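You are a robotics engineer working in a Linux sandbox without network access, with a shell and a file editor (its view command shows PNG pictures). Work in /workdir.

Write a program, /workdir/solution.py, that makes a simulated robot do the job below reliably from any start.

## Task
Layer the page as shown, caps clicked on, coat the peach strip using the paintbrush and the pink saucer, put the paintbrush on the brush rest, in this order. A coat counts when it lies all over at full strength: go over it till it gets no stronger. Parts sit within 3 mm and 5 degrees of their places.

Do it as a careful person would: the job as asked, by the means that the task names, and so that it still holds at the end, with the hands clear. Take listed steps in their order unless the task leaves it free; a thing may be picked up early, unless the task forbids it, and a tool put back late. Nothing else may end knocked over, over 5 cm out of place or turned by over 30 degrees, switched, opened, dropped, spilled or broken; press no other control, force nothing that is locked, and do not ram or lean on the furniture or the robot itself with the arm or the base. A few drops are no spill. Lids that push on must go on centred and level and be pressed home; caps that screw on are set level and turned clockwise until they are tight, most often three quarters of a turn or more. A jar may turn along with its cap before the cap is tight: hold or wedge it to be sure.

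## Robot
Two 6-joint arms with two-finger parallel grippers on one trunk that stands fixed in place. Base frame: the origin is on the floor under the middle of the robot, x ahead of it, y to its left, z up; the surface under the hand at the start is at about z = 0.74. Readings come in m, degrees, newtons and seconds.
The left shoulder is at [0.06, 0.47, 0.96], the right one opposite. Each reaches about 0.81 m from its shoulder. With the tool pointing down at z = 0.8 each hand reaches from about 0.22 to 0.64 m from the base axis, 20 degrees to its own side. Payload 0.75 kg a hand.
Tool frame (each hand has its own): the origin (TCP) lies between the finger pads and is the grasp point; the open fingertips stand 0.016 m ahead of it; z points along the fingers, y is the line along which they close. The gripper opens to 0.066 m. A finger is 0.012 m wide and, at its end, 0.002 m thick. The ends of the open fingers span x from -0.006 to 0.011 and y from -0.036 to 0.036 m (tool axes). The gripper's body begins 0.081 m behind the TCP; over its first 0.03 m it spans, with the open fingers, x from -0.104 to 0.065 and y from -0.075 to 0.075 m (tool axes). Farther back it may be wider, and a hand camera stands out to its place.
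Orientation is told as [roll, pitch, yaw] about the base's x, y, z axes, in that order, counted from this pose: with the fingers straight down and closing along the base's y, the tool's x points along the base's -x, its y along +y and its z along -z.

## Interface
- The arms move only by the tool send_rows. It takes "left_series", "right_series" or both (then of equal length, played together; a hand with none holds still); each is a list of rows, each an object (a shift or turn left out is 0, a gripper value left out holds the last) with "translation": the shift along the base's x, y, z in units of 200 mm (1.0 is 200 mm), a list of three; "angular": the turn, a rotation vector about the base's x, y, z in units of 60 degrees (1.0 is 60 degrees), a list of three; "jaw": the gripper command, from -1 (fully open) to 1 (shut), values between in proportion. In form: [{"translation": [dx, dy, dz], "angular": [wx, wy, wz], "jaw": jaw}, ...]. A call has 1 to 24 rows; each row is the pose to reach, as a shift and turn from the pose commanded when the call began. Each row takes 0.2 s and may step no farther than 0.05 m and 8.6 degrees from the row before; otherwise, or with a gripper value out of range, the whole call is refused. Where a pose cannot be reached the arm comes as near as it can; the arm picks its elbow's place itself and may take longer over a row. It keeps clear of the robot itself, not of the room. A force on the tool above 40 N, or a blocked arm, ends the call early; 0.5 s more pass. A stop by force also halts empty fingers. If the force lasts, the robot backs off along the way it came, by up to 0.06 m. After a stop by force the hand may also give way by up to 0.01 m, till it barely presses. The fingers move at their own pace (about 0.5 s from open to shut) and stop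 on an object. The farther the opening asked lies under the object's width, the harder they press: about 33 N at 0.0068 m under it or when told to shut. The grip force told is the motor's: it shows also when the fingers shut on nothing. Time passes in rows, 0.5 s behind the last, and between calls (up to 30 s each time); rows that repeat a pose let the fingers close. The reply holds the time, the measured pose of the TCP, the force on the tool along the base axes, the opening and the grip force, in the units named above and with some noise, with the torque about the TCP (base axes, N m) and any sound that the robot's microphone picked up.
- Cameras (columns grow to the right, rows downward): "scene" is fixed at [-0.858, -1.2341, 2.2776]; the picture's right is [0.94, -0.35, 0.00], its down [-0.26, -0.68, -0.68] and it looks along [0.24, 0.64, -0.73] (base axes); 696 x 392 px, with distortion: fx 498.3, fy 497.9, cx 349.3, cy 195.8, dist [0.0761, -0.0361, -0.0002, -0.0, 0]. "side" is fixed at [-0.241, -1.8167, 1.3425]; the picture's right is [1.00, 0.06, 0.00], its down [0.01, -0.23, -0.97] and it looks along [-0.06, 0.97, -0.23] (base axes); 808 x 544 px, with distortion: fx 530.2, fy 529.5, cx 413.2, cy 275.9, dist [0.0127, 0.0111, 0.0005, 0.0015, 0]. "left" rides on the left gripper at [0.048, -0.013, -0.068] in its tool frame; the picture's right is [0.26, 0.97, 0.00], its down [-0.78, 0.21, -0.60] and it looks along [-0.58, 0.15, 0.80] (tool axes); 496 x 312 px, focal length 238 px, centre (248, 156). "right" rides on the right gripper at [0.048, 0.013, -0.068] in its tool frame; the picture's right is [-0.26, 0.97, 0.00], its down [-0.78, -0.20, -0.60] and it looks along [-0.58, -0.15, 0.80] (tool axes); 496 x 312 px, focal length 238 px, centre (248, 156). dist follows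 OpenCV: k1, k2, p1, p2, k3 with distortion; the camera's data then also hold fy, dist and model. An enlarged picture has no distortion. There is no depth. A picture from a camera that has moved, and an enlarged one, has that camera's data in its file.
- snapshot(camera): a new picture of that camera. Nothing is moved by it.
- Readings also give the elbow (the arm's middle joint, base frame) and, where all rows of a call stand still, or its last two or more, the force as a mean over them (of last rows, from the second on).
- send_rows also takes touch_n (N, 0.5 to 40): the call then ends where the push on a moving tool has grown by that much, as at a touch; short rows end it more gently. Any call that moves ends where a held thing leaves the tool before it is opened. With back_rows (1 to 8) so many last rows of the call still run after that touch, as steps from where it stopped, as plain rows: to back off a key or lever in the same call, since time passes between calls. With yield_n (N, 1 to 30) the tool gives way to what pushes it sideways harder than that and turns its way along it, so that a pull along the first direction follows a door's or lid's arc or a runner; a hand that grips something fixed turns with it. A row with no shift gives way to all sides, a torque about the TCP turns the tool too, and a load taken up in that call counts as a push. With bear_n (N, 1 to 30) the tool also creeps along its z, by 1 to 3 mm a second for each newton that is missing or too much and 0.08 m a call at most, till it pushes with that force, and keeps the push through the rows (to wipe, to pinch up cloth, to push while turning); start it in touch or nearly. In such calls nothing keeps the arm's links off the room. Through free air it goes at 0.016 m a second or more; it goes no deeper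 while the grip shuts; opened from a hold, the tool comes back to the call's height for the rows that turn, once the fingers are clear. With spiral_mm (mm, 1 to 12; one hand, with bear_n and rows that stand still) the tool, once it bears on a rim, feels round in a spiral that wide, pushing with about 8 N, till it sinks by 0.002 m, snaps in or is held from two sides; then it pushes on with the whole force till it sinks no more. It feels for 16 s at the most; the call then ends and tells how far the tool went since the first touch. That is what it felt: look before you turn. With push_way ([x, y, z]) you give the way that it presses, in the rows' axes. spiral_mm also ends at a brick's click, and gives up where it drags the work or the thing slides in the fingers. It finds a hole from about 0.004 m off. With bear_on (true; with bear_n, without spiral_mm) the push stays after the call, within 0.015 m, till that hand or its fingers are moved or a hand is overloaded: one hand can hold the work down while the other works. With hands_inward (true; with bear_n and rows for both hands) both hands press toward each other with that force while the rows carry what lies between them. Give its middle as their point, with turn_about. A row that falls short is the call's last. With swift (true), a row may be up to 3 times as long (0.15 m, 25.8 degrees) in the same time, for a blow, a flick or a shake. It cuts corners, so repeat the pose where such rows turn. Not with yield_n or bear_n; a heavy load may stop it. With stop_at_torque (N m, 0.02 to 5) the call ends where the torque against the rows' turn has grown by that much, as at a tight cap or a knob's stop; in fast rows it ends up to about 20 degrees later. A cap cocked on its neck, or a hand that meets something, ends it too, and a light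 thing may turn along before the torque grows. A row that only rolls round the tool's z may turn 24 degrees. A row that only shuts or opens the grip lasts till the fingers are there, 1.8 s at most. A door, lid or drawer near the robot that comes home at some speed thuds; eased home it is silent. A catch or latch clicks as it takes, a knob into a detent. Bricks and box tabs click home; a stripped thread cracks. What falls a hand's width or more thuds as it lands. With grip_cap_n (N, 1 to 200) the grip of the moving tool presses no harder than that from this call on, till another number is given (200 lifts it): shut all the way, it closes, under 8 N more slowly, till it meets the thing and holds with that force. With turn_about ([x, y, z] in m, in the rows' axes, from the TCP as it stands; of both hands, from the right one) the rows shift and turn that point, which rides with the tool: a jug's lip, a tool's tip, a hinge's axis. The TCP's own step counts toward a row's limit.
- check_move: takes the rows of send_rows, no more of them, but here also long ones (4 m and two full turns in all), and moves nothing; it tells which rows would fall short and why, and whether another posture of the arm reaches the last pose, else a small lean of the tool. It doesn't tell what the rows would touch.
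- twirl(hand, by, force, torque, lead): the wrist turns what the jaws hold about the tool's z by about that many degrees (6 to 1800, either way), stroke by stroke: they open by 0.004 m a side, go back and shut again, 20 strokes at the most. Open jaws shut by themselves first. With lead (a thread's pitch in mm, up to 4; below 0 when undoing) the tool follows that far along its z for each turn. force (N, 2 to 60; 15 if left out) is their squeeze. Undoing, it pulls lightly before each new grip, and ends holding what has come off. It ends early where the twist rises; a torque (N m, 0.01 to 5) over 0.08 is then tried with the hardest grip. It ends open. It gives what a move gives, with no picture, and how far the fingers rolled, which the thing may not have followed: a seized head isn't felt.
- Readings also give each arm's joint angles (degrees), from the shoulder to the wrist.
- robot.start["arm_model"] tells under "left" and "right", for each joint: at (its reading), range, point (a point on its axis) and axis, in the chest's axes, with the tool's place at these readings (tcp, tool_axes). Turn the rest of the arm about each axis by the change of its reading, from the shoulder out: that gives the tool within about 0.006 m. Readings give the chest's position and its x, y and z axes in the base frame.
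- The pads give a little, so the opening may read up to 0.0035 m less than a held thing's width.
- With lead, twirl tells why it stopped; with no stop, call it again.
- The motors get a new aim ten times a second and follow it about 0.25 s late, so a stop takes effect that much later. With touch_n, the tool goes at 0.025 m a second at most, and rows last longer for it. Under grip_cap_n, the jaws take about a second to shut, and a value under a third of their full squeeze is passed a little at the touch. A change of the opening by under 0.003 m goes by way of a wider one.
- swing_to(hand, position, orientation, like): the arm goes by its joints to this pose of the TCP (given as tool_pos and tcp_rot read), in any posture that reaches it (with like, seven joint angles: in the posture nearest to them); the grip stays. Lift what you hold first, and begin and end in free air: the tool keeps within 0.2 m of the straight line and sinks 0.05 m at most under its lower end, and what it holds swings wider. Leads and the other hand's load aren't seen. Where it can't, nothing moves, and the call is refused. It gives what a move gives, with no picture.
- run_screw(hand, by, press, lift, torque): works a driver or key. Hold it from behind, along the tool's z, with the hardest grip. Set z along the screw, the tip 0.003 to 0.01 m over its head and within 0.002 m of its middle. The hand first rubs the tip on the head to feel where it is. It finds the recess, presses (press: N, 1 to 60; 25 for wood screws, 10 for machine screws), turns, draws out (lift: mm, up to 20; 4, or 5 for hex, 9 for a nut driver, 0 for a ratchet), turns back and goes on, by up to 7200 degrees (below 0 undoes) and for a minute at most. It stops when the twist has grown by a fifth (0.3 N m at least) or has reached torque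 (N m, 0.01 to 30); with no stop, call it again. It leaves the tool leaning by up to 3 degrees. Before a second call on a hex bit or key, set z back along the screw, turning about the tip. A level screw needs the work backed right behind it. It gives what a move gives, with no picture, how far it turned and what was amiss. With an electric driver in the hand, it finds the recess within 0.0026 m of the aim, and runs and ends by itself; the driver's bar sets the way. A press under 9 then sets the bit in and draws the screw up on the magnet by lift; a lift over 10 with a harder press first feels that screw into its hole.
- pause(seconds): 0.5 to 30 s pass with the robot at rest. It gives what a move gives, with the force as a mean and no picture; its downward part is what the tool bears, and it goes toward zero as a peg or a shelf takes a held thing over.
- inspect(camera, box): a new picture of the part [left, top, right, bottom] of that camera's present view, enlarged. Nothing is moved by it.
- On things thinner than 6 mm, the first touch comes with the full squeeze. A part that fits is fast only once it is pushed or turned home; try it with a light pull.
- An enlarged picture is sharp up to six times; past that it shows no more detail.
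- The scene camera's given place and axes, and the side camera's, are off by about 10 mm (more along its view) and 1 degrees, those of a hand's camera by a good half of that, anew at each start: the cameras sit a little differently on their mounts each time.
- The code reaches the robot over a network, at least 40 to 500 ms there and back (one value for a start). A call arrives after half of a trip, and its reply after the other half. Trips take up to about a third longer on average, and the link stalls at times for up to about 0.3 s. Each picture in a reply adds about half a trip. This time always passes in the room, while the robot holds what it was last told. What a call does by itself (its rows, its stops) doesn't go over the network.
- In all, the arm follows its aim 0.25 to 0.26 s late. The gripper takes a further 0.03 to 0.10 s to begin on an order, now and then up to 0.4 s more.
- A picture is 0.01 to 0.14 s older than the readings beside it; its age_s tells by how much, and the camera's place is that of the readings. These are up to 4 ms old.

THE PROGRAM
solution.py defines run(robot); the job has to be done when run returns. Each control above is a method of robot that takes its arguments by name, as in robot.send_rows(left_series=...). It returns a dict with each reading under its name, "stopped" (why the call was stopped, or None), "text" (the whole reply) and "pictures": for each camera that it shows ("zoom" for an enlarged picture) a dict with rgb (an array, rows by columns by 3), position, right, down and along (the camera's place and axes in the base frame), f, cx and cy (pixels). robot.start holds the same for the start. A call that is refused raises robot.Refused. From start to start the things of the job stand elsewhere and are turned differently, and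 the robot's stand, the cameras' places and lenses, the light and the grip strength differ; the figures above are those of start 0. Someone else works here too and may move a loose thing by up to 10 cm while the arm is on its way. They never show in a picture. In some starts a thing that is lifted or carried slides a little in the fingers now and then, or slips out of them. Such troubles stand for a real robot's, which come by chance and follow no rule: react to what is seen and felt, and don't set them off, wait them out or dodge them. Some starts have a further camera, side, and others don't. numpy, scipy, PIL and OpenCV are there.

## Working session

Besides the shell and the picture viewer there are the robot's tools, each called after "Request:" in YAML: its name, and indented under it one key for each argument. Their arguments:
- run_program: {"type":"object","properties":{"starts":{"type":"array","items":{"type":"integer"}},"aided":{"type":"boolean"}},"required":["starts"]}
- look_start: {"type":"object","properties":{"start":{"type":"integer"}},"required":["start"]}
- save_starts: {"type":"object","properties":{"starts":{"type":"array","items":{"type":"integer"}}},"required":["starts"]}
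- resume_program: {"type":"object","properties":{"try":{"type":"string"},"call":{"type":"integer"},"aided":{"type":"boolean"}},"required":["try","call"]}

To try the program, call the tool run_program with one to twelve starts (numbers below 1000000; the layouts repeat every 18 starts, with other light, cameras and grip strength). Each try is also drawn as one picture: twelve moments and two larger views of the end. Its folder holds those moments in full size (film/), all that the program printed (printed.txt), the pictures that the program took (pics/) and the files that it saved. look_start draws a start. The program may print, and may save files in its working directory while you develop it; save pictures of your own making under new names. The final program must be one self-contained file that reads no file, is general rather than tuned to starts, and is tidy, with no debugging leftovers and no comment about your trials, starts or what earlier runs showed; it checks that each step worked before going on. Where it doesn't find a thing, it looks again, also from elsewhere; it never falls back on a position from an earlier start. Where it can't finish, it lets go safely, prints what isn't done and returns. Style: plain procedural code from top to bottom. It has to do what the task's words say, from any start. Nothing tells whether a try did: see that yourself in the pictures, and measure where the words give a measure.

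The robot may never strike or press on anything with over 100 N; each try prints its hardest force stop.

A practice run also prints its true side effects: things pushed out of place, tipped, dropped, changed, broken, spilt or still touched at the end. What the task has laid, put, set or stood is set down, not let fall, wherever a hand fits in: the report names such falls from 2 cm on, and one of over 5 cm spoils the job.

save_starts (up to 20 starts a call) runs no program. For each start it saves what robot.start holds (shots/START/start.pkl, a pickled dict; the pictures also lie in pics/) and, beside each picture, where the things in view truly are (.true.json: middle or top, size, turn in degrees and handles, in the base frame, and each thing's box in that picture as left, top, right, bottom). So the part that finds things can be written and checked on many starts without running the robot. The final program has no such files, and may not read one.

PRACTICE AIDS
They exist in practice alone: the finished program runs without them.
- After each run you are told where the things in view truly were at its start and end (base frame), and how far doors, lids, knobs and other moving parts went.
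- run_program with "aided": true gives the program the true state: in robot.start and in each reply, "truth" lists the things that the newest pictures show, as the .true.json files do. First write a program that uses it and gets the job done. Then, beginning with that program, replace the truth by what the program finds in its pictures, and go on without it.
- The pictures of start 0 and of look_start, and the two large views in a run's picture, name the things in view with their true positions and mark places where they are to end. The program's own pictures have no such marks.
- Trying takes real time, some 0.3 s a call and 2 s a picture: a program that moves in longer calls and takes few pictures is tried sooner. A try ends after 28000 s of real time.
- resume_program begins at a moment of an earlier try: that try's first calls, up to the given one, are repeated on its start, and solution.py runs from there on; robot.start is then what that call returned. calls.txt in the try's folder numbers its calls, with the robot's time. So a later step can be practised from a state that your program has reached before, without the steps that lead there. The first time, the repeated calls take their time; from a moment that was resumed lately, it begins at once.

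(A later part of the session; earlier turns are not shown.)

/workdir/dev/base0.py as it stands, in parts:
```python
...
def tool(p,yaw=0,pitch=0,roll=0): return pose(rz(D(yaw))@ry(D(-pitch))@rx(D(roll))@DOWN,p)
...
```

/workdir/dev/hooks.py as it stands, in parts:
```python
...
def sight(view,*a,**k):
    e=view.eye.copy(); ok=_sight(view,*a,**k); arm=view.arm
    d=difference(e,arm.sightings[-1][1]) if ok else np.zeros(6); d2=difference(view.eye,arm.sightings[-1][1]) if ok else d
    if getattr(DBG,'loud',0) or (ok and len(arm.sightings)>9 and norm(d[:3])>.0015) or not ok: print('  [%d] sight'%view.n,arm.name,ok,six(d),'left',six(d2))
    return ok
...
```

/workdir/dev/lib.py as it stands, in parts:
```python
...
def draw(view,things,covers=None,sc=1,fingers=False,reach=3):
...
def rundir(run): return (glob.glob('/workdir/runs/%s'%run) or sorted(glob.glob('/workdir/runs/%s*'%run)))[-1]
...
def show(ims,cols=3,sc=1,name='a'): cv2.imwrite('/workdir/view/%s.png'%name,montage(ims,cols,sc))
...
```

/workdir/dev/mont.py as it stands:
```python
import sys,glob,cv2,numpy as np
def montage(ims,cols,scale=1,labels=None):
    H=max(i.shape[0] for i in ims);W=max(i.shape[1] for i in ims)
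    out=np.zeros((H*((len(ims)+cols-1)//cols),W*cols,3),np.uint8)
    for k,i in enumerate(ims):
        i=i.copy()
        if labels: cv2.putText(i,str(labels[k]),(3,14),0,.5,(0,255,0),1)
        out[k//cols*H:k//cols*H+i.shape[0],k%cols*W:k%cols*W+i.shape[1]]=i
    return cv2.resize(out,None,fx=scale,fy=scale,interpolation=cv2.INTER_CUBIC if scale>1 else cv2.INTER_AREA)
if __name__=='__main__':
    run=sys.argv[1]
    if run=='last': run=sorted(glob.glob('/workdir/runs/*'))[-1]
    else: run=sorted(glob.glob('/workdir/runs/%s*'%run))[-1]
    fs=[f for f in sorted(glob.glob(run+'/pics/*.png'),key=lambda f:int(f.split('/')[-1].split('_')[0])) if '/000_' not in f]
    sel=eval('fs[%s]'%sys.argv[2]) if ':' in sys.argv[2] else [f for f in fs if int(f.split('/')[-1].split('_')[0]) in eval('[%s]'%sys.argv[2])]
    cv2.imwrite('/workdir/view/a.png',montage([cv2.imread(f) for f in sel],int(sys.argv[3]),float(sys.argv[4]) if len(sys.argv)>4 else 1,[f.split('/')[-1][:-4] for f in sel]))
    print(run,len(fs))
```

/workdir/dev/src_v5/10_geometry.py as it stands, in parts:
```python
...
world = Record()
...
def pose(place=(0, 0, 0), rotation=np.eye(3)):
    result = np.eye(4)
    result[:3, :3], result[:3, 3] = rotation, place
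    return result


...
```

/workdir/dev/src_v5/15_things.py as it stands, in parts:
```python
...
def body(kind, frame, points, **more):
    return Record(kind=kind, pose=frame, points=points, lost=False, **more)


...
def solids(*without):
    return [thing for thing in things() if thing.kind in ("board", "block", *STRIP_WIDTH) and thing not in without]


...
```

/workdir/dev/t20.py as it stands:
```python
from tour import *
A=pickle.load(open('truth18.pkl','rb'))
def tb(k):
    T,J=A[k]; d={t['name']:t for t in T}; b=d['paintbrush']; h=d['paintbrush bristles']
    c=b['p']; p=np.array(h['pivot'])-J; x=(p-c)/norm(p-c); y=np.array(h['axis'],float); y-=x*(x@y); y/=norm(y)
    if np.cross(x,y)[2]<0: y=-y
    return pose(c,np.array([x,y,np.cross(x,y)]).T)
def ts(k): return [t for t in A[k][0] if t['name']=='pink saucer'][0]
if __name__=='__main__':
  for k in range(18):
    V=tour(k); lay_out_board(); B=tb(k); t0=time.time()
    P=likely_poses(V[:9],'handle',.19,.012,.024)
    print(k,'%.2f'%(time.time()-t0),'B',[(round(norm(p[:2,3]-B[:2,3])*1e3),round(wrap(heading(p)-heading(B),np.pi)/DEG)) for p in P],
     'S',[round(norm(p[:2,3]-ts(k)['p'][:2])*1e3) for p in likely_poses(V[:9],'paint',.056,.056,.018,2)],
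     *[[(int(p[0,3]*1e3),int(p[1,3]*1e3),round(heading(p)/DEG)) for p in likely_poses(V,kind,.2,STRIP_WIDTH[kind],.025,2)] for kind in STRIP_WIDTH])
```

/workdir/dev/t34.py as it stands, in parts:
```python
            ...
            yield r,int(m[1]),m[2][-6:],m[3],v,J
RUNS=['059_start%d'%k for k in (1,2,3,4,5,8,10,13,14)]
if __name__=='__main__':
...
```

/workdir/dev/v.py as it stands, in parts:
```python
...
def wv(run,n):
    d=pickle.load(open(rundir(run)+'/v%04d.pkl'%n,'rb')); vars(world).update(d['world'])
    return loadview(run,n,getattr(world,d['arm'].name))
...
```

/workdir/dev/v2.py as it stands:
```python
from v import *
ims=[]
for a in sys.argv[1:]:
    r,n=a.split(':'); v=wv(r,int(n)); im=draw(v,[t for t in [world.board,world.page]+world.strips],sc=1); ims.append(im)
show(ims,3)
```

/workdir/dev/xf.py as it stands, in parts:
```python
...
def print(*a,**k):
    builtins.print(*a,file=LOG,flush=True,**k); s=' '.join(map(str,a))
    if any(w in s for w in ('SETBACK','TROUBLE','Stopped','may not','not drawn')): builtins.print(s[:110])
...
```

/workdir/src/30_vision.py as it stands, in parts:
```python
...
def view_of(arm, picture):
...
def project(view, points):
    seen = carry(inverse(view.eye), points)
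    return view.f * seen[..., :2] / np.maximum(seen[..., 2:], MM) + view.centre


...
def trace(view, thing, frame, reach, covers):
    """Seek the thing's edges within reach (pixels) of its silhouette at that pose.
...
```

```bash
cd /workdir/dev; cat v.py; diff <(cat src_v5/30_vision.py) ../src/30_vision.py | head -30; time python3 t34.py
```

```text
from lib import *
def wv(run,n):
    d=pickle.load(open(rundir(run)+'/v%04d.pkl'%n,'rb')); vars(world).update(d['world'])
    return loadview(run,n,getattr(world,d['arm'].name))
if __name__=='__main__':
    ims=[]
    for a in sys.argv[2:]:
        v=wv(sys.argv[1],int(a)); ims.append(draw(v,[t for t in [world.brush,world.saucer]+world.caps if not t.lost or 1],fingers=True))
    show(ims,3)
140c140
<     if thing.kind in STRIP_WIDTH:
---
>     if thing in world.strips:
1 57 r blue prior [-0.6 -0.5 -0.1] fit [-0.1 -0.2 -0.7] tilt 0.2/1
1 73 l blue prior [-2.2  0.  -0.8] fit [-1.  -0.6 -0.1] tilt 0.2/0
1 83 l blue prior [-0.1 -0.3  0. ] fit [-0.  -0.2  0. ] tilt 0.6/1
1 91 l blue prior [ 0.7 -1.1 -1.5] fit [ 1.2 -1.4 -0.8] tilt 0.6/0
FAIL 1 103 l black prior [ 1.4 -0.  -1.1] fit [ 1.4 -0.  -1.1] tilt 0.2/1
1 120 l black prior [ 1.7 -0.2 -1. ] fit [ 2.  -0.4 -1. ] tilt 0.2/0
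1 140 l peach prior [-0.5  0.1 -0.1] fit [0.5 0.3 0.1] tilt 0.3/0
2 69 r blue prior [ 0.2 -0.1 -0.7] fit [ 0.2  0.1 -0.9] tilt 0.5/1
2 89 l blue prior [-1.2 -1.5 -0.2] fit [-0.3 -0.7 -0.4] tilt 0.1/0
FAIL 2 94 l blue prior [ 1.7 -0.7 -1.4] fit [ 1.7 -0.7 -1.4] tilt 0.2/1
2 113 l black prior [ 2.2 -0.9 -1. ] fit [ 2.5 -0.4 -0.3] tilt 0.5/0
2 120 l black prior [ 4.1 -1.4  0.8] fit [ 4.4 -1.1 -0.9] tilt 0.9/0
2 129 l black prior [ 4.  -1.1  0.8] fit [ 4.  -0.8 -0.1] tilt 1.2/0
2 138 l black prior [ 5.1 -0.8  1.1] fit [ 3.4 -0.9 -0.7] tilt 0.2/1
2 153 l black prior [ 2.1 -0.5  0.4] fit [-0.2 -0.   0.8] tilt 1.6/1
2 182 l black prior [ 0.6 -0.2 -0.1] fit [ 1.1  0.  -0.3] tilt 0.5/0
2 192 l black prior [ 0.4 -0.5  0.5] fit [ 0.1 -0.2  0.2] tilt 0.3/0
FAIL 3 70 l blue prior [ 0.1 -0.2  0.2] fit [ 0.1 -0.2  0.2] tilt 0.2/0
3 86 r blue prior [-0.3 -0.  -0.2] fit [-0.1 -0.6 -0.5] tilt 0.1/0
3 102 l black prior [ 0.   1.1 -0.3] fit [ 0.8  0.2 -0.2] tilt 0.4/0
3 109 l black prior [-0.8 -0.3 -0.1] fit [-0.2 -0.5 -0.2] tilt 0.5/0
3 116 l black prior [-1.2 -0.3  0.1] fit [-0.3 -0.2 -0. ] tilt 0.4/0
3 133 l black prior [ 1.3 -0.3 -0.1] fit [ 0.8 -0.6 -0.1] tilt 0.4/0
3 151 l peach prior [-0.5  0.5 -0. ] fit [-0.8  0.4 -0.1] tilt 0.3/1
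4 56 r blue prior [-1.4 -0.3 -0.5] fit [-0.7 -0.4 -0.7] tilt 0.3/1
4 74 l blue prior [ 0.2  0.3 -0.2] fit [ 0.4  0.1 -0.3] tilt 0.5/1
4 92 l black prior [-0.6 -0.1 -1.1] fit [-0.3 -0.1 -0.6] tilt 0.4/0
4 132 l black prior [-0.2 -1.2 -0. ] fit [-1.  -1.8  1.3] tilt 1.9/0
5 70 l blue prior [-0.8 -0.2 -0.2] fit [-0.4 -0.6 -0.4] tilt 1.0/1
5 92 l blue prior [-0.9 -1.6  0.9] fit [-0.5 -0.8  1.2] tilt 1.3/1
5 104 l black prior [ 1.2 -0.1 -0.6] fit [ 2.  -0.2  0.5] tilt 0.8/0
5 109 l black prior [-1.4  0.1 -1.5] fit [ 2.  -0.2 -0.5] tilt 0.9/1
5 119 l black prior [ 6.2  0.8 -1.7] fit [ 5.7  0.4 -1. ] tilt 0.5/1
5 125 l black prior [ 5.6  0.4 -4. ] fit [ 5.5 -0.1 -1.4] tilt 0.7/3
5 150 l black prior [ 2.7 -0.2 -1.6] fit [ 3.5 -0.6 -1.8] tilt 0.6/3
5 171 l black prior [ 2.   0.  -0.2] fit [ 3.6 -0.3  0.3] tilt 0.5/0
5 181 l black prior [3.  0.9 0. ] fit [3.9 0.6 0.8] tilt 0.5/1
5 189 l black prior [ 4.8  0.5 -1.1] fit [ 5.   0.4 -0.5] tilt 0.4/0
5 195 l black prior [ 7.   0.1 -0.9] fit [ 6.1 -0.2 -1.1] tilt 0.7/1
5 217 l black prior [ 2.  -0.3  3.3] fit [3.  0.4 3.8] tilt 0.7/1
8 70 r blue prior [ 0.4  0.1 -0.3] fit [ 0.5  0.4 -0.7] tilt 0.2/0
8 86 l blue prior [-0.1 -0.9  0.1] fit [-0.7  0.2 -0.2] tilt 0.5/0
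8 99 l black prior [ 1.2  0.3 -1.5] fit [-2.3 -0.2 -1.2] tilt 0.1/0
8 113 l black prior [ 2.   0.6 -1.6] fit [ 2.8  0.2 -1.2] tilt 0.3/0
8 135 l black prior [ 2.   0.3 -0.3] fit [ 2.9  0.4 -0.3] tilt 0.1/0
8 145 l black prior [ 0.  -0.5 -0.6] fit [ 3.6 -0.1 -0. ] tilt 1.2/3
8 198 l black prior [-5.5  0.2  0.4] fit [-4.8  0.2 -0.8] tilt 1.1/1
10 55 l blue prior [-0.5  0.5  0.2] fit [-0.1 -0.  -0. ] tilt 0.3/0
10 65 l blue prior [ 0.4 -0.5 -2.5] fit [-0.5  0.2  0.1] tilt 0.7/1
10 83 l blue prior [ 0.2 -0.5  0.5] fit [ 0.2 -0.6 -0.1] tilt 1.1/1
10 100 l black prior [ 0.1 -0.6 -0.5] fit [ 0.7 -0.5 -0. ] tilt 0.2/0
10 113 l black prior [0.1 0.8 0.4] fit [ 0.5  0.5 -0.1] tilt 0.4/0
10 134 l peach prior [-0.4 -0.6 -0.6] fit [ 1.  -0.3 -0.7] tilt 0.3/0
10 164 l peach prior [ 0.4  0.3 -1.2] fit [ 0.2  0.1 -0. ] tilt 0.9/1
10 173 l peach prior [ 1.4  0.1 -1.7] fit [ 1.1  0.2 -0.3] tilt 1.2/2
13 74 l blue prior [ 0.4 -0.2 -0.2] fit [ 0.3 -0.6 -0. ] tilt 0.4/0
13 92 l blue prior [ 0.1  0.8 -0.7] fit [ 0.4  0.2 -0.9] tilt 0.6/1
13 108 l black prior [-0.5  1.2 -0.6] fit [0.5 0.6 0.6] tilt 0.2/0
13 122 l black prior [ 1.2 -0.3 -0.4] fit [ 1.4  0.  -0.3] tilt 0.2/1
13 152 l peach prior [ 0.4 -0.6  0.6] fit [ 1.  -0.2  0.2] tilt 0.3/1
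13 162 l peach prior [-0.1  0.8  3.4] fit [0.2 0.4 0.2] tilt 2.4/3
14 72 l blue prior [ 0.4 -1.2 -0.1] fit [ 0.2 -0.5 -0.2] tilt 0.5/1
FAIL 14 85 l blue prior [-0.3 -1.1 -0.5] fit [-0.3 -1.1 -0.5] tilt 0.1/0
FAIL 14 102 l black prior [-0.2  0.  -0.4] fit [-0.2  0.  -0.4] tilt 0.3/1
FAIL 14 112 l black prior [-7.2 -0.1 -2.2] fit [-7.2 -0.1 -2.2] tilt 0.2/1
FAIL 14 121 l black prior [-7.7  0.4 -3.1] fit [-7.7  0.4 -3.1] tilt 0.2/3
FAIL 14 130 l black prior [-7.6  0.2 -2.3] fit [-7.6  0.2 -2.3] tilt 0.1/4
14 153 l black prior [-0.4 -0.6 -0.5] fit [-0.4 -0.2 -0.3] tilt 0.9/1
14 160 l black prior [-8.5 -0.4 -0.6] fit [-4.1 -0.6 -0.5] tilt 1.0/0
14 169 l black prior [-7.7 -0.3 -3.6] fit [-9.7 -1.  -1.2] tilt 0.2/1
FAIL 14 177 l black prior [-7.4 -0.7 -5.2] fit [-7.4 -0.7 -5.2] tilt 0.2/9
14 201 l black prior [ 0.4 -0.2 -0.5] fit [ 0.8 -0.7 -0.4] tilt 0.1/1
14 208 l black prior [-4.5 -0.6 -2.5] fit [-8.2 -0.5 -1.5] tilt 0.4/2
real	0m20.971s
user	0m16.954s
sys	0m0.270s
```

```bash
cd /workdir/dev; cat > t35.py <<'E'
from v import *
ims=[]
for a in sys.argv[1:]:
    r,n=a.split(':'); v=wv('059_start'+r,int(n)); arm=v.arm; sight(v)
    s=arm.held or min(world.strips,key=lambda s:abs(s.pose[1,3]-v.tool[1,3]))
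    p=body(s.kind,s.pose,s.points)
    im=cv2.resize(v.rgb[...,::-1].clip(0,255).astype(np.uint8),None,fx=1.5,fy=1.5,interpolation=cv2.INTER_CUBIC)
    pts,pix,nor,sought=trace(v,p,p.pose,3,solids(s))
    for u in project(v,sought): cv2.circle(im,tuple(np.int32((u+.5)*1.5)),0,(0,255,0),-1)
    for u in pix: cv2.circle(im,tuple(np.int32((u+.5)*1.5)),0,(0,0,255),-1)
    cv2.putText(im,a,(3,14),0,.5,(0,255,255),1); ims.append(im)
show(ims,2)
E
python3 t35.py 14:102 5:119 2:113 8:135; grep -n "" ../runs/059_start14/log.txt | sed -n 25,75p | cut -c1-150
```

```text
25:  [74] let go [-62.6 -40.1  38.8] F [-0.3, 0.6, -1.2] None w 0.0554 9.9
26:[77]   loc move_strip blue [ 0.6  0.2 -0.3 -0.8 -0.3 -0.1] 129 0.97 True
27:[77] TAKE left blue [  0 225  21] tilt 0 yaw 0 pitch 0 w 0.066 score 6.08
28:[79]   loc see_before_g blue [-0.2 -0.  -0.3 -0.1 -0.2 -0.1] 162 0.98 True
29:[80]   settle 0.9 mm 0
30:[82]   settle 0.4 mm 1
31:[83]   held 0.0554 [-0.   0.1  0.5  0.1 -0.2  0.1]
32:[85]   grip blue [-0.1  1.1 -0.2  0.5 -0.2  0.5]
33:[91]   settle 1.6 mm 6
34:  [92] let go [-59.9  38.9  38.4] F [0.3, 0.1, 0.2] None w 0.0554 9.1
35:[95]   loc move_strip blue [ 0.3 -1.2 -0.4 -0.7 -0.3 -0.2] 164 0.97 True
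36:CKPT  95
37:[95] STEP lay_layer [1] t=169
38:[95] TAKE left black [  0 305  21] tilt 0 yaw 0 pitch 0 w 0.049999999999999996 score 6.00
39:[97]   loc see_before_g black [-0.1  0.8 -0.9 -0.5 -0.2 -0.1] 142 0.89 True
40:[98]   settle 1.1 mm 0
41:[99]   settle 0.7 mm 0
42:[100]   held 0.0354 [ 0.5  1.   2.1  0.5 -0.2  0.1]
43:[102]   grip black [-7.5 -0.3 -0.3  0.1  0.1 -0.5]
44:[108]   settle 0.6 mm 6
45:[112]   grip black [-0.3  0.2  0.6  0.   0.6  0.2]
46:[117]   settle 0.5 mm 5
47:[121]   grip black [-0.4  0.1  1.6 -0.   0.3  0.1]
48:[126]   settle 0.5 mm 5
49:[130]   grip black [-0.3  0.4  0.8  0.2  0.6  0. ]
50:[132]   settle 0.6 mm 2
51:[134] SETBACK the black strip doesn't go over its posts
52:[137]   settle 1.7 mm 2
53:  [138] let go [-60.7 306.7  35.3] F [0.4, -0.1, 0.0] None w 0.0328 8.9
54:  [142] sight left True [-2.  -0.6 -1.3 -0.   0.2 -0. ] left [-1.9 -0.5 -1.  -0.1  0.3  0. ]
55:  [144] sight left True [ 0.4 -0.2 -1.5  0.1 -0.1  0. ] left [ 0.6 -0.3 -1.4  0.1 -0.2  0. ]
56:  [146] sight left True [-1.9 -0.3 -0.6 -0.   0.3  0. ] left [-1.8 -0.1 -0.5 -0.   0.3  0. ]
57:[146] FIND black True [  0 306  21] 0 1
58:[146] TAKE left black [  0 306  21] tilt 0 yaw 0 pitch 0 w 0.049999999999999996 score 6.00
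59:[148]   loc see_before_g black [-0.8 -0.1 -0.6 -0.6 -0.7 -0.2] 136 0.86 True
60:[149]   settle 1.4 mm 0
61:[150]   settle 0.9 mm 0
62:[151]   held 0.0354 [ 0.3  0.2  1.7  0.6 -0.7  0.2]
63:  [153] sight left True [ 1.5 -0.4  0.2 -0.1 -0.4  0.3] left [ 1.3 -0.4  0.1 -0.1 -0.4  0.3]
64:[153]   grip black [-8.3  0.8  0.3  0.2  1.   0.2]
65:[156]   settle 0.5 mm 3
66:[160]   grip black [-0.6  0.   0.7 -1.2  0.5  0.2]
67:[165]   settle 0.4 mm 5
68:[169]   grip black [ 0.1 -0.4  2.3  0.8  0.3 -0.3]
69:[173]   settle 0.7 mm 4
70:  [177] sight left True [ 1.6  0.2 -0.1 -0.  -0.4 -0. ] left [ 1.5  0.2 -0.1 -0.  -0.4 -0. ]
71:[177]   grip black [ 0.7 -0.   2.1 -0.1  0.3  0.4]
72:[181]   settle 0.6 mm 4
73:[183] SETBACK the black strip doesn't go over its posts
74:[184]   settle 1.2 mm 0
75:  [185] let go [-60.9 306.7  37. ] F [-0.1, -1.2, 0.0] None w 0.0334 9.0
```

View /workdir/view/a.png

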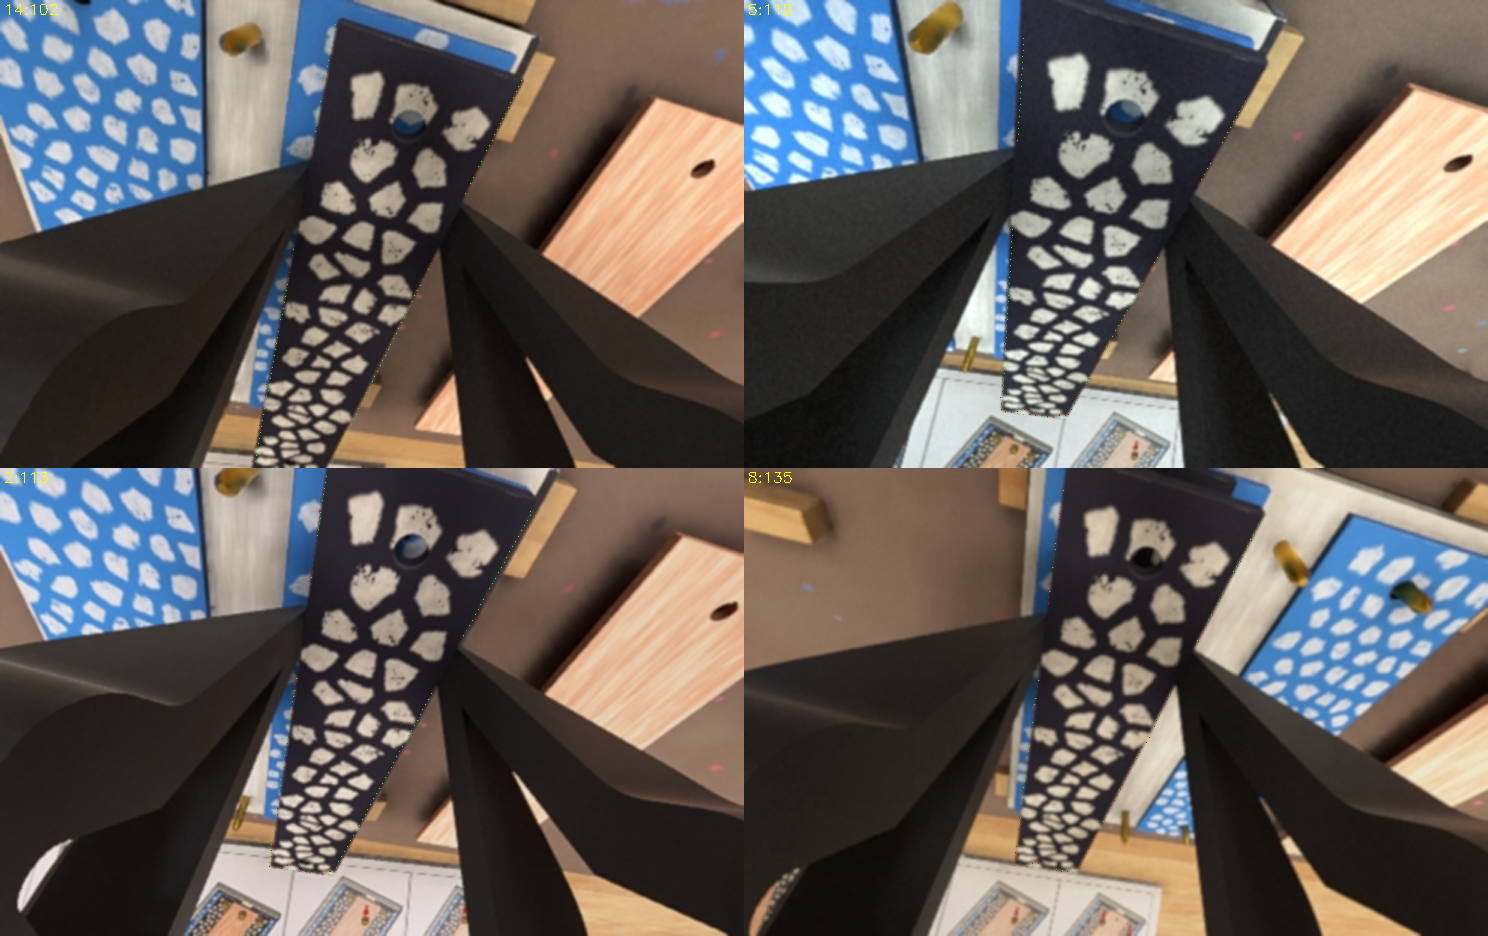

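```bash
cd /workdir/dev; cat > v.py <<'E'
from lib import *
def wv(run,n):
    d=pickle.load(open(rundir(run)+'/v%04d.pkl'%n,'rb')); vars(world).update(d['world'])
    a=getattr(world,d['arm'].name); world.reply={a.name+'_gripper_width':d['width']}; v=view_of(a,d['picture']); v.n=n; v.truth=d['truth']; return v
if __name__=='__main__':
    ims=[]
    for a in sys.argv[2:]:
        v=wv(sys.argv[1],int(a)); ims.append(draw(v,[t for t in [world.brush,world.saucer]+world.caps if not t.lost or 1],fingers=True))
    show(ims,3)
E
python3 t34.py | awk '{print}' | cut -c1-100
```

```text
1 57 r blue prior [-0.6 -0.5 -0.1] fit [ 0.3 -0.2 -0.7] tilt 0.6/1
1 73 l blue prior [-2.2  0.  -0.8] fit [-0.3 -0.6 -0.2] tilt 0.2/0
1 83 l blue prior [-0.1 -0.3  0. ] fit [-0.5 -0.2  0.1] tilt 0.6/1
1 91 l blue prior [ 0.7 -1.1 -1.5] fit [ 1.1 -1.4 -0.8] tilt 0.7/0
FAIL 1 103 l black prior [ 1.4 -0.  -1.1] fit [ 1.4 -0.  -1.1] tilt 0.2/1
1 120 l black prior [ 1.7 -0.2 -1. ] fit [-0.  -0.5 -0.9] tilt 0.4/0
1 140 l peach prior [-0.5  0.1 -0.1] fit [0.3 0.3 0.2] tilt 0.3/0
2 69 r blue prior [ 0.2 -0.1 -0.7] fit [ 0.1  0.  -0.8] tilt 0.5/1
2 89 l blue prior [-1.2 -1.5 -0.2] fit [-0.4 -0.7 -0.3] tilt 0.1/0
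2 94 l blue prior [ 1.7 -0.7 -1.4] fit [ 1.  -1.  -0.6] tilt 0.8/1
2 113 l black prior [ 2.2 -0.9 -1. ] fit [-0.2 -0.3 -0.5] tilt 0.7/0
2 120 l black prior [ 4.1 -1.4  0.8] fit [ 0.9 -1.2 -0.5] tilt 0.7/0
2 129 l black prior [ 4.  -1.1  0.8] fit [ 0.7 -0.8 -0.1] tilt 1.3/0
2 138 l black prior [ 5.1 -0.8  1.1] fit [-0.2 -0.9 -0.4] tilt 0.5/1
2 153 l black prior [ 2.1 -0.5  0.4] fit [ 0.9 -0.3 -0.4] tilt 0.9/1
2 182 l black prior [ 0.6 -0.2 -0.1] fit [-1.4  0.  -0. ] tilt 0.5/0
2 192 l black prior [ 0.4 -0.5  0.5] fit [-0.  -0.2  0.3] tilt 0.8/0
3 70 l blue prior [ 0.1 -0.2  0.2] fit [-0.4 -0.5  0.1] tilt 0.2/0
3 86 r blue prior [-0.3 -0.  -0.2] fit [ 0.2 -0.6 -0.5] tilt 0.1/0
3 102 l black prior [ 0.   1.1 -0.3] fit [-0.5  0.1 -0. ] tilt 0.4/0
3 109 l black prior [-0.8 -0.3 -0.1] fit [-1.  -0.5 -0.2] tilt 0.4/0
3 116 l black prior [-1.2 -0.3  0.1] fit [-1.1 -0.2 -0. ] tilt 0.3/0
3 133 l black prior [ 1.3 -0.3 -0.1] fit [-1.  -0.6  0.1] tilt 0.4/0
3 151 l peach prior [-0.5  0.5 -0. ] fit [-1.   0.4 -0.1] tilt 0.3/1
4 56 r blue prior [-1.4 -0.3 -0.5] fit [-0.5 -0.4 -0.6] tilt 0.1/1
4 74 l blue prior [ 0.2  0.3 -0.2] fit [ 0.3  0.  -0.4] tilt 0.7/1
4 92 l black prior [-0.6 -0.1 -1.1] fit [-0.1 -0.1 -0.7] tilt 0.4/0
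4 132 l black prior [-0.2 -1.2 -0. ] fit [ 0.1 -1.2  0.1] tilt 0.3/0
5 70 l blue prior [-0.8 -0.2 -0.2] fit [-0.5 -0.7 -0.4] tilt 0.5/1
5 92 l blue prior [-0.9 -1.6  0.9] fit [-1.5 -0.6  1.2] tilt 0.9/1
5 104 l black prior [ 1.2 -0.1 -0.6] fit [-0.8 -0.2  0.3] tilt 1.3/0
5 109 l black prior [-1.4  0.1 -1.5] fit [-0.3 -0.2 -0.2] tilt 1.7/1
5 119 l black prior [ 6.2  0.8 -1.7] fit [-0.2  0.4 -0.6] tilt 0.3/1
5 125 l black prior [ 5.6  0.4 -4. ] fit [-0.6 -0.  -0.9] tilt 1.8/3
5 150 l black prior [ 2.7 -0.2 -1.6] fit [ 0.2 -0.6 -1.8] tilt 0.7/3
FAIL 5 171 l black prior [ 2.   0.  -0.2] fit [ 2.   0.  -0.2] tilt 0.2/0
5 181 l black prior [3.  0.9 0. ] fit [-0.   0.7  0.9] tilt 0.5/1
5 189 l black prior [ 4.8  0.5 -1.1] fit [ 1.4  0.3 -0.5] tilt 0.6/0
5 195 l black prior [ 7.   0.1 -0.9] fit [ 0.2 -0.2 -0.7] tilt 0.8/1
5 217 l black prior [ 2.  -0.3  3.3] fit [-0.9  0.4  3.8] tilt 0.8/1
8 70 r blue prior [ 0.4  0.1 -0.3] fit [ 0.4  0.4 -0.5] tilt 0.1/0
8 86 l blue prior [-0.1 -0.9  0.1] fit [-0.8  0.1 -0.2] tilt 0.1/0
8 99 l black prior [ 1.2  0.3 -1.5] fit [-0.5 -0.2 -0.7] tilt 0.5/0
8 113 l black prior [ 2.   0.6 -1.6] fit [ 0.1  0.2 -1. ] tilt 0.4/0
FAIL 8 135 l black prior [ 2.   0.3 -0.3] fit [ 2.   0.3 -0.3] tilt 0.2/0
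FAIL 8 145 l black prior [ 0.  -0.5 -0.6] fit [ 0.  -0.5 -0.6] tilt 0.3/3
8 198 l black prior [-5.5  0.2  0.4] fit [-1.3  0.2 -1. ] tilt 1.2/1
10 55 l blue prior [-0.5  0.5  0.2] fit [-0.2 -0.1 -0. ] tilt 0.2/0
10 65 l blue prior [ 0.4 -0.5 -2.5] fit [-0.7  0.1  0.2] tilt 0.7/1
10 83 l blue prior [ 0.2 -0.5  0.5] fit [-0.  -0.6 -0.1] tilt 1.2/1
10 100 l black prior [ 0.1 -0.6 -0.5] fit [ 0.1 -0.5  0.1] tilt 0.2/0
10 113 l black prior [0.1 0.8 0.4] fit [-0.1  0.5 -0.1] tilt 0.2/0
10 134 l peach prior [-0.4 -0.6 -0.6] fit [-0.7 -0.3 -0.4] tilt 0.1/0
10 164 l peach prior [ 0.4  0.3 -1.2] fit [ 0.2  0.1 -0. ] tilt 0.9/1
10 173 l peach prior [ 1.4  0.1 -1.7] fit [ 1.1  0.2 -0.3] tilt 1.2/2
13 74 l blue prior [ 0.4 -0.2 -0.2] fit [ 0.2 -0.5 -0. ] tilt 0.5/0
13 92 l blue prior [ 0.1  0.8 -0.7] fit [ 0.3  0.2 -0.9] tilt 0.6/1
13 108 l black prior [-0.5  1.2 -0.6] fit [-0.4  0.7  0.7] tilt 0.2/0
13 122 l black prior [ 1.2 -0.3 -0.4] fit [ 0.3 -0.  -0.2] tilt 0.1/1
13 152 l peach prior [ 0.4 -0.6  0.6] fit [ 0.1 -0.2  0.4] tilt 0.2/1
13 162 l peach prior [-0.1  0.8  3.4] fit [-0.2  0.4  0.3] tilt 2.3/3
14 72 l blue prior [ 0.4 -1.2 -0.1] fit [ 0.1 -0.6 -0.3] tilt 0.7/1
14 85 l blue prior [-0.3 -1.1 -0.5] fit [-0.4 -0.5 -0.5] tilt 0.3/0
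14 102 l black prior [-0.2  0.  -0.4] fit [-0.2 -0.4 -0.7] tilt 0.1/1
14 112 l black prior [-7.2 -0.1 -2.2] fit [-7.5 -0.  -1.5] tilt 0.5/1
14 121 l black prior [-7.7  0.4 -3.1] fit [-8.4  0.3 -1.6] tilt 0.5/3
14 130 l black prior [-7.6  0.2 -2.3] fit [-7.7  0.2 -1.5] tilt 0.6/4
14 153 l black prior [-0.4 -0.6 -0.5] fit [-0.5 -0.2 -0.3] tilt 0.9/1
14 160 l black prior [-8.5 -0.4 -0.6] fit [-8.9 -0.6 -0.4] tilt 0.8/0
14 169 l black prior [-7.7 -0.3 -3.6] fit [-8.  -1.  -1.4] tilt 0.3/1
14 177 l black prior [-7.4 -0.7 -5.2] fit [-7.  -1.3 -3.1] tilt 0.4/9
14 201 l black prior [ 0.4 -0.2 -0.5] fit [ 0.6 -0.6 -0.4] tilt 0.2/1
14 208 l black prior [-4.5 -0.6 -2.5] fit [ 0.2 -0.5 -1.3] tilt 0.8/2
```

```bash
cd /workdir/dev; sed -i 's/cv2.circle(im,tuple(np.int32((u+.5)\*1.5)),0,(0,0,255),-1)/cv2.circle(im,tuple(np.int32((u+.5)*1.5)),1,(0,0,255),-1)/' t35.py; python3 t35.py 1:103 5:171 14:112 14:97
```

```text
(no output)
```

View /workdir/view/a.png

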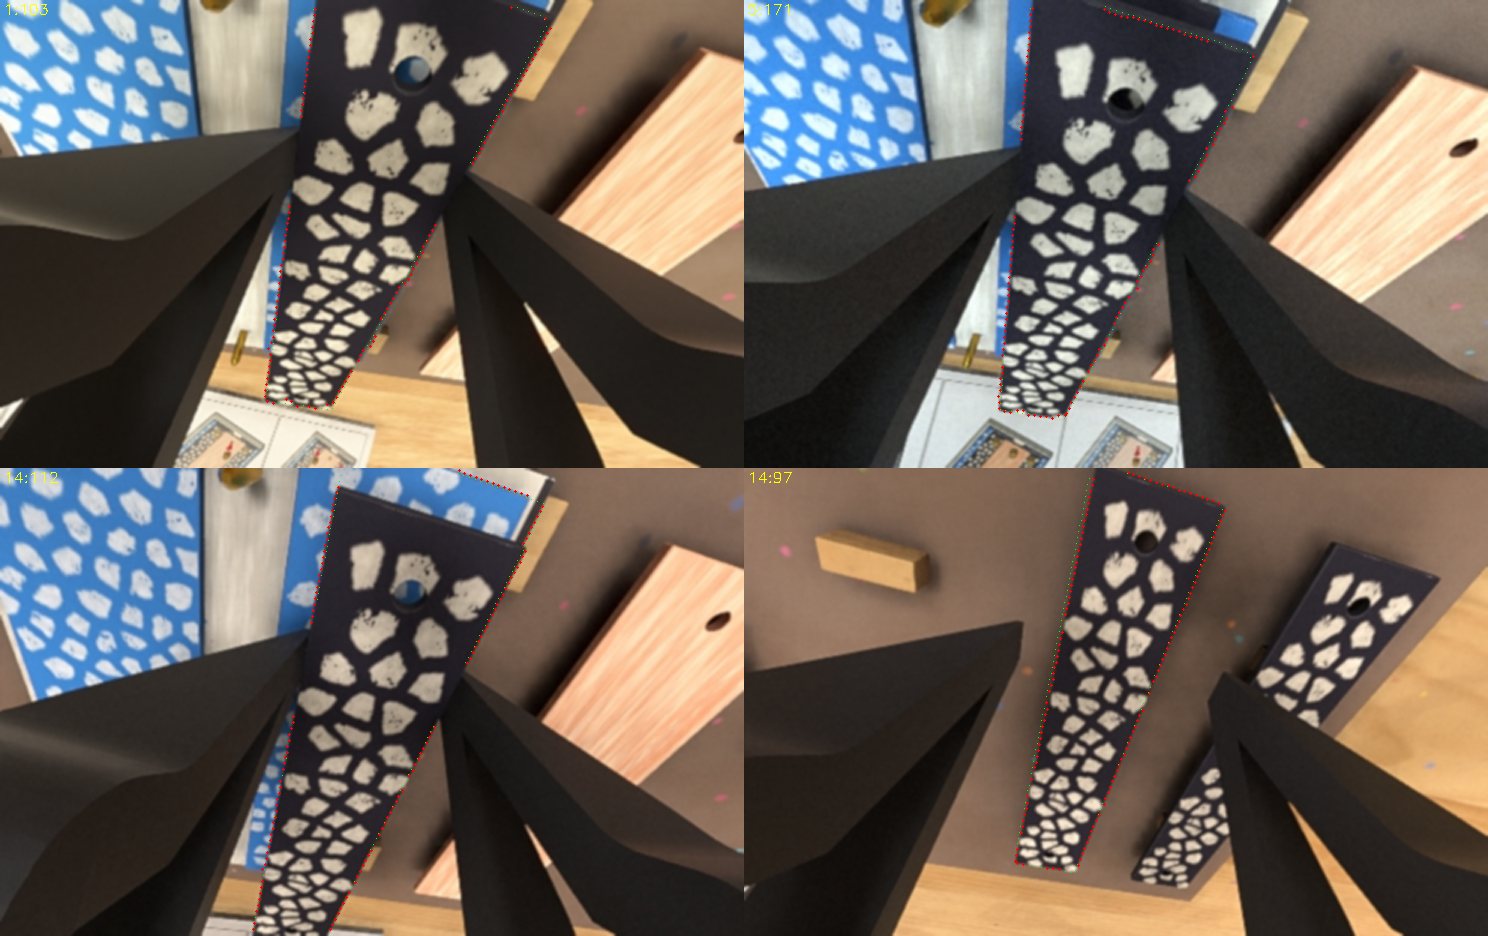

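```bash
cd /workdir/dev; grep -v "sight\|settle" ../runs/059_start4/log.txt | sed -n 18,75p | cut -c1-150; cat t23.py | head -50
```

```text
  [81] let go [-64.6  38.9  42.5] F [-2.2, 2.9, -0.5] None w 0.0554 9.0
[84]   loc move_strip blue [ 0.5 -1.1 -0.6 -0.7 -0.2 -0. ] 109 0.94 True
CKPT  84
[84] STEP lay_layer [1] t=127
[84] TAKE left black [  0 305  21] tilt 0 yaw 0 pitch 20 w 0.049999999999999996 score 5.39
[86]   loc see_before_g black [ 0.3 -0.2  0.5 -0.1 -0.4  0. ] 100 0.88 True
[90]   held 0.0354 [-1.4 -0.2  0.3  0.1 -0.4 -0.1]
[92]   grip black [-0.   0.4  0.2  0.2 -0.1  0. ]
  [99] let go [-62.8  39.1  45.8] F [-3.1, 3.3, -0.3] None w 0.0354 7.9
[102]   loc move_strip black [ 0.7 -0.4 -0.3 -0.5 -0.2 -0. ] 105 0.94 True
[102] TAKE right black [ 0 40 25] tilt 0 yaw 0 pitch 20 w 0.049999999999999996 score 3.63
[106]   loc see_before_g black [ 1.1 -0.5 -0.9  0.4 -0.5  0. ] 100 0.91 True
[112]   held 0.0354 [-0.7 -0.6  0.5 -0.3 -0.5  0.1]
  [113] STOPPED stopped in row 7 (right hand): the held thing left the tool; the commanded pose is now the measured one
[114] SETBACK something has slipped from the fingers
[124] FIND black True [ -39 -219   16] -4 10
[124] TAKE left black [  0 375  21] tilt 0 yaw 0 pitch 20 w 0.049999999999999996 score 5.07
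[127]   loc see_before_g black [ 0.7  0.1  0.6 -0.4 -0.4 -0. ] 100 0.89 True
[130]   held 0.0354 [-0.8  0.2 -1.2  0.4 -0.4 -0.1]
[132]   grip black [-0.2  0.2  0.5  0.   0.2  0. ]
  [139] let go [-64.4  39.8  45.9] F [-2.6, 4.8, 0.3] None w 0.0354 8.1
[142]   loc move_strip black [ 0.5 -0.3 -0.6 -0.2 -0.3  0.4] 103 0.92 True
[142] TAKE right black [ -39 -219   16] tilt 10 yaw -4 pitch 13 w 0.049999999999999996 score 4.34
[146]   loc see_before_g black [1.4 7.3 0.4 0.  0.1 3.9] 34 0.41 False
[146] SETBACK the black strip has moved
[152] FIND black False [ -39 -219   16] -4 10
[170] FIND black False [ -39 -219   16] -4 10
[183] FIND black False [ -39 -219   16] -4 10
[183] TROUBLE the black strip isn't to be found
Stopped: the black strip isn't to be found. Not done: laying the black layer; laying the peach layer; capping post 1; capping post 2; capping post 3; 
[183] STEP withdraw [] t=311
CKPT  184
from t20 import *
def P(T): return (T[:3,3]*1e3).round().astype(int).tolist()
def yp(T):
    yaw=bearing(T[:,1])-np.pi/2; return '%d/%d'%(round(wrap(yaw)/DEG),round(np.arcsin(T[:3,2]@rz(yaw)[:,0])/DEG))
def take(plan): plan.arm.held=plan.thing; plan.arm.grip=inverse(plan.thing.pose)@plan.tool; print(' ',plan.arm.name[0].upper(),plan.thing.kind,P(plan.thing.pose)[:2],yp(plan.tool),'%.1f'%plan.score,end='')
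def set_down(arm,tool,w):
    t=arm.held; t.pose=tool@inverse(arm.grip); arm.held=None; print(' ->',P(t.pose),yp(tool),'tilt %d'%(tilt(t.pose)/DEG),end=';')
    if t.kind=='cap': t.pose=pose([*t.pose[:2,3],.015]) if tilt(t.pose)<.8 else pose([*t.pose[:2,3],.016],rz(bearing(t.pose[:,2]))@ry(np.pi/2))
def see_brush(*a): pass
def check_cap(c): c.checked=True
def move_strip(plan): take(plan); plan.arm.held=None; plan.thing.pose=plan.seat; print(' ->',P(plan.seat)[1],end=';')
def seat_cap(plan,post): take(plan); plan.arm.held=None; plan.thing.pose=shifted(post.pose,.006*UP); post.cap=plan.thing; print(' => %s %.1f'%(yp(plan.way.tool),plan.way.above*1e3),end=';')
import lib
for f in (take,set_down,see_brush,check_cap,move_strip,seat_cap): setattr(lib,f.__name__,f)
def setup(k):
    V=tour(k); world.failures=[]; lay_out_board()
    for a in (world.left,world.right): a.held=None
    find(world.brush,V[:9]); find(world.saucer,V[:9])
    for t in A[k][0]:
        if t['name']=='post cap': world.caps.append(body('cap',pose(t['p'],rz({0:np.pi,1:np.pi-.12,3:-np.pi/2}.get(k,0))@ry(t['tilt']*DEG)),CAP,checked=True))
if __name__=='__main__':
  for k in map(int,sys.argv[1:]):
    setup(k); print('==',k,A[k][1],len(world.caps))
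    for step,a in [(clear_brush,())]+[(lay_layer,(i,)) for i in range(3)]+[(cap_post,(p,)) for p in world.posts]:
        t0=time.time()
        try: step(*a)
        except Trouble as e: print('TROUBLE',e,end='')
        print(' (%.1fs)'%(time.time()-t0),end='\n' if step is not lay_layer else '')
```

```bash
cd /workdir/dev; ls ../runs/059_start4/ | tr '\n' ' '; python3 v2.py 059_start4:106 059_start4:118 059_start4:121 059_start4:124 059_start4:132 059_start4:142; python3 - <<'E'
from v import *
for n in (118,121,124,142):
    try: v=wv('059_start4',n)
    except Exception as e: print(e); continue
    print(n,[(t['name'],t['centre'],t.get('tilt'),t.get('yaw',t.get('turn'))) for t in v.truth if 'black' in t['name'] or 'journal' in t['name']])
E
```

```text
calls.txt ckpt184.pkl ckpt48.pkl ckpt84.pkl film film.png log.txt pics printed.txt solution.py v0006.pkl v0008.pkl v0010.pkl v0012.pkl v0014.pkl v0016.pkl v0018.pkl v0020.pkl v0022.pkl v0024.pkl v0026.pkl v0028.pkl v0032.pkl v0034.pkl v0036.pkl v0038.pkl v0040.pkl v0042.pkl v0044.pkl v0046.pkl v0048.pkl v0051.pkl v0056.pkl v0066.pkl v0069.pkl v0074.pkl v0084.pkl v0086.pkl v0092.pkl v0102.pkl v0106.pkl v0116.pkl v0120.pkl v0124.pkl v0127.pkl v0132.pkl v0142.pkl v0146.pkl v0148.pkl v0150.pkl v0152.pkl v0154.pkl v0156.pkl v0158.pkl v0160.pkl v0162.pkl v0164.pkl v0166.pkl v0168.pkl v0170.pkl v0173.pkl v0175.pkl v0177.pkl v0179.pkl v0181.pkl v0183.pkl [Errno 2] No such file or directory: '/workdir/runs/059_start4/v0118.pkl'
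[Errno 2] No such file or directory: '/workdir/runs/059_start4/v0121.pkl'
124 [('black strip', [0.539, -0.041, 0.775], 22, -83.0), ('black strip', [0.54, 0.325, 0.763], 0, -90.0), ('journal with brass posts', [0.54, -0.051, 0.765], 0, -90.0)]
142 [('black strip', [0.539, -0.051, 0.767], 0, -90.0), ('black strip', [0.54, -0.011, 0.767], 0, -90.0), ('journal with brass posts', [0.54, -0.051, 0.765], 0, -90.0)]Traceback (most recent call last):
  File "/workdir/dev/v2.py", line 4, in <module>
    r,n=a.split(':'); v=wv(r,int(n)); im=draw(v,[t for t in [world.board,world.page]+world.strips],sc=1); ims.append(im)
                        ~~^^^^^^^^^^
  File "/workdir/dev/v.py", line 3, in wv
    d=pickle.load(open(rundir(run)+'/v%04d.pkl'%n,'rb')); vars(world).update(d['world'])
                  ~~~~^^^^^^^^^^^^^^^^^^^^^^^^^^^^^^^^^
FileNotFoundError: [Errno 2] No such file or directory: '/workdir/runs/059_start4/v0118.pkl'
```

View /workdir/view/a.png

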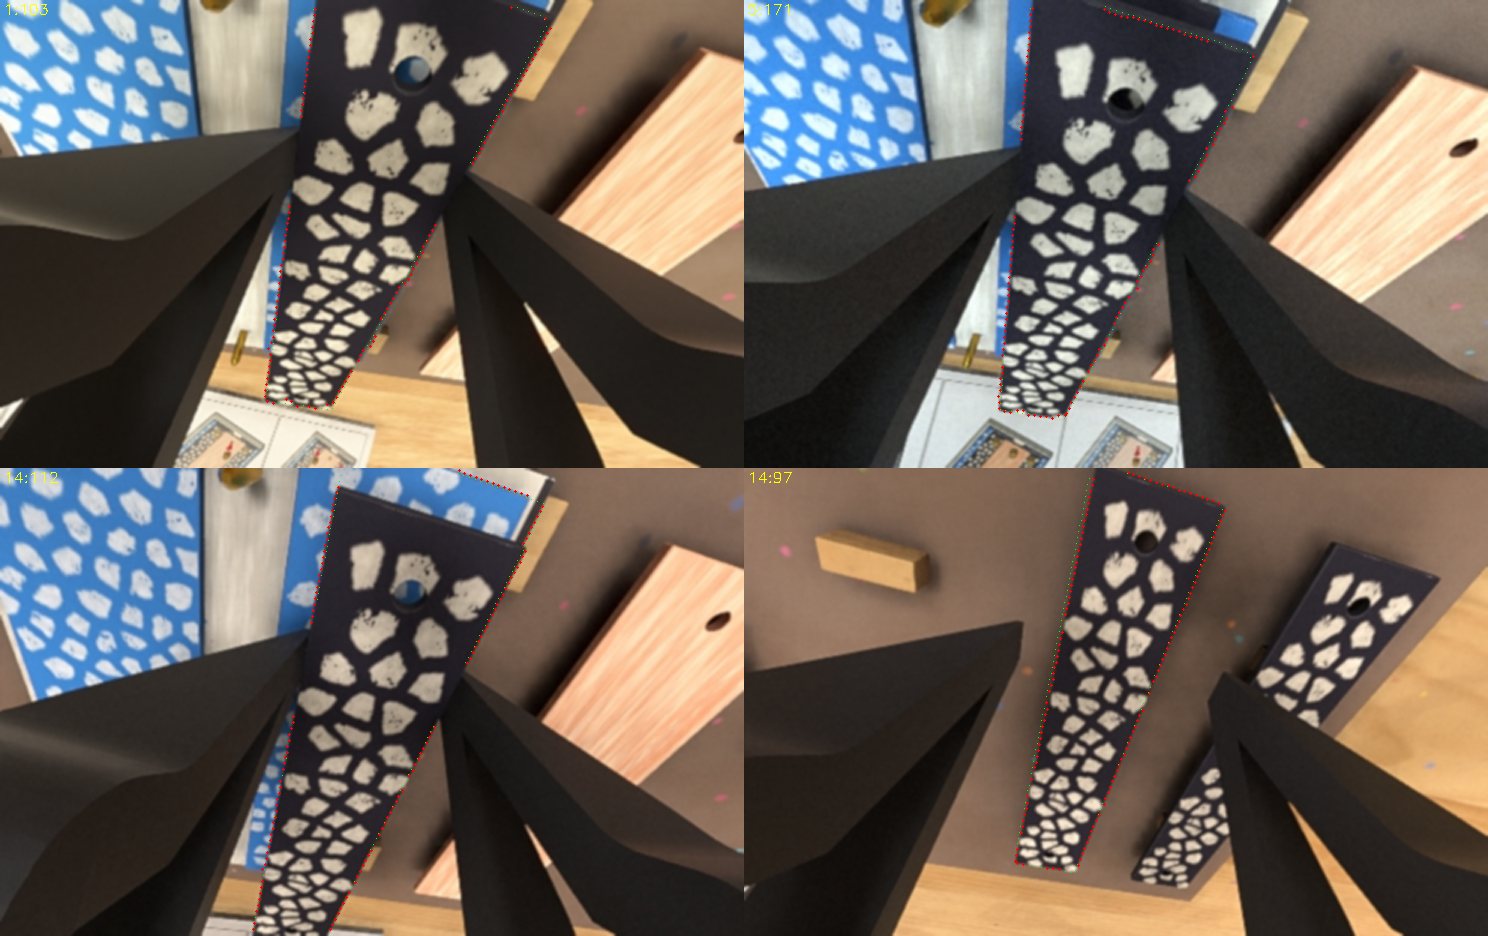

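```bash
cd /workdir/dev; python3 v2.py 059_start4:106 059_start4:116 059_start4:120 059_start4:124 059_start4:132 059_start4:150
```

```text
(no output)
```

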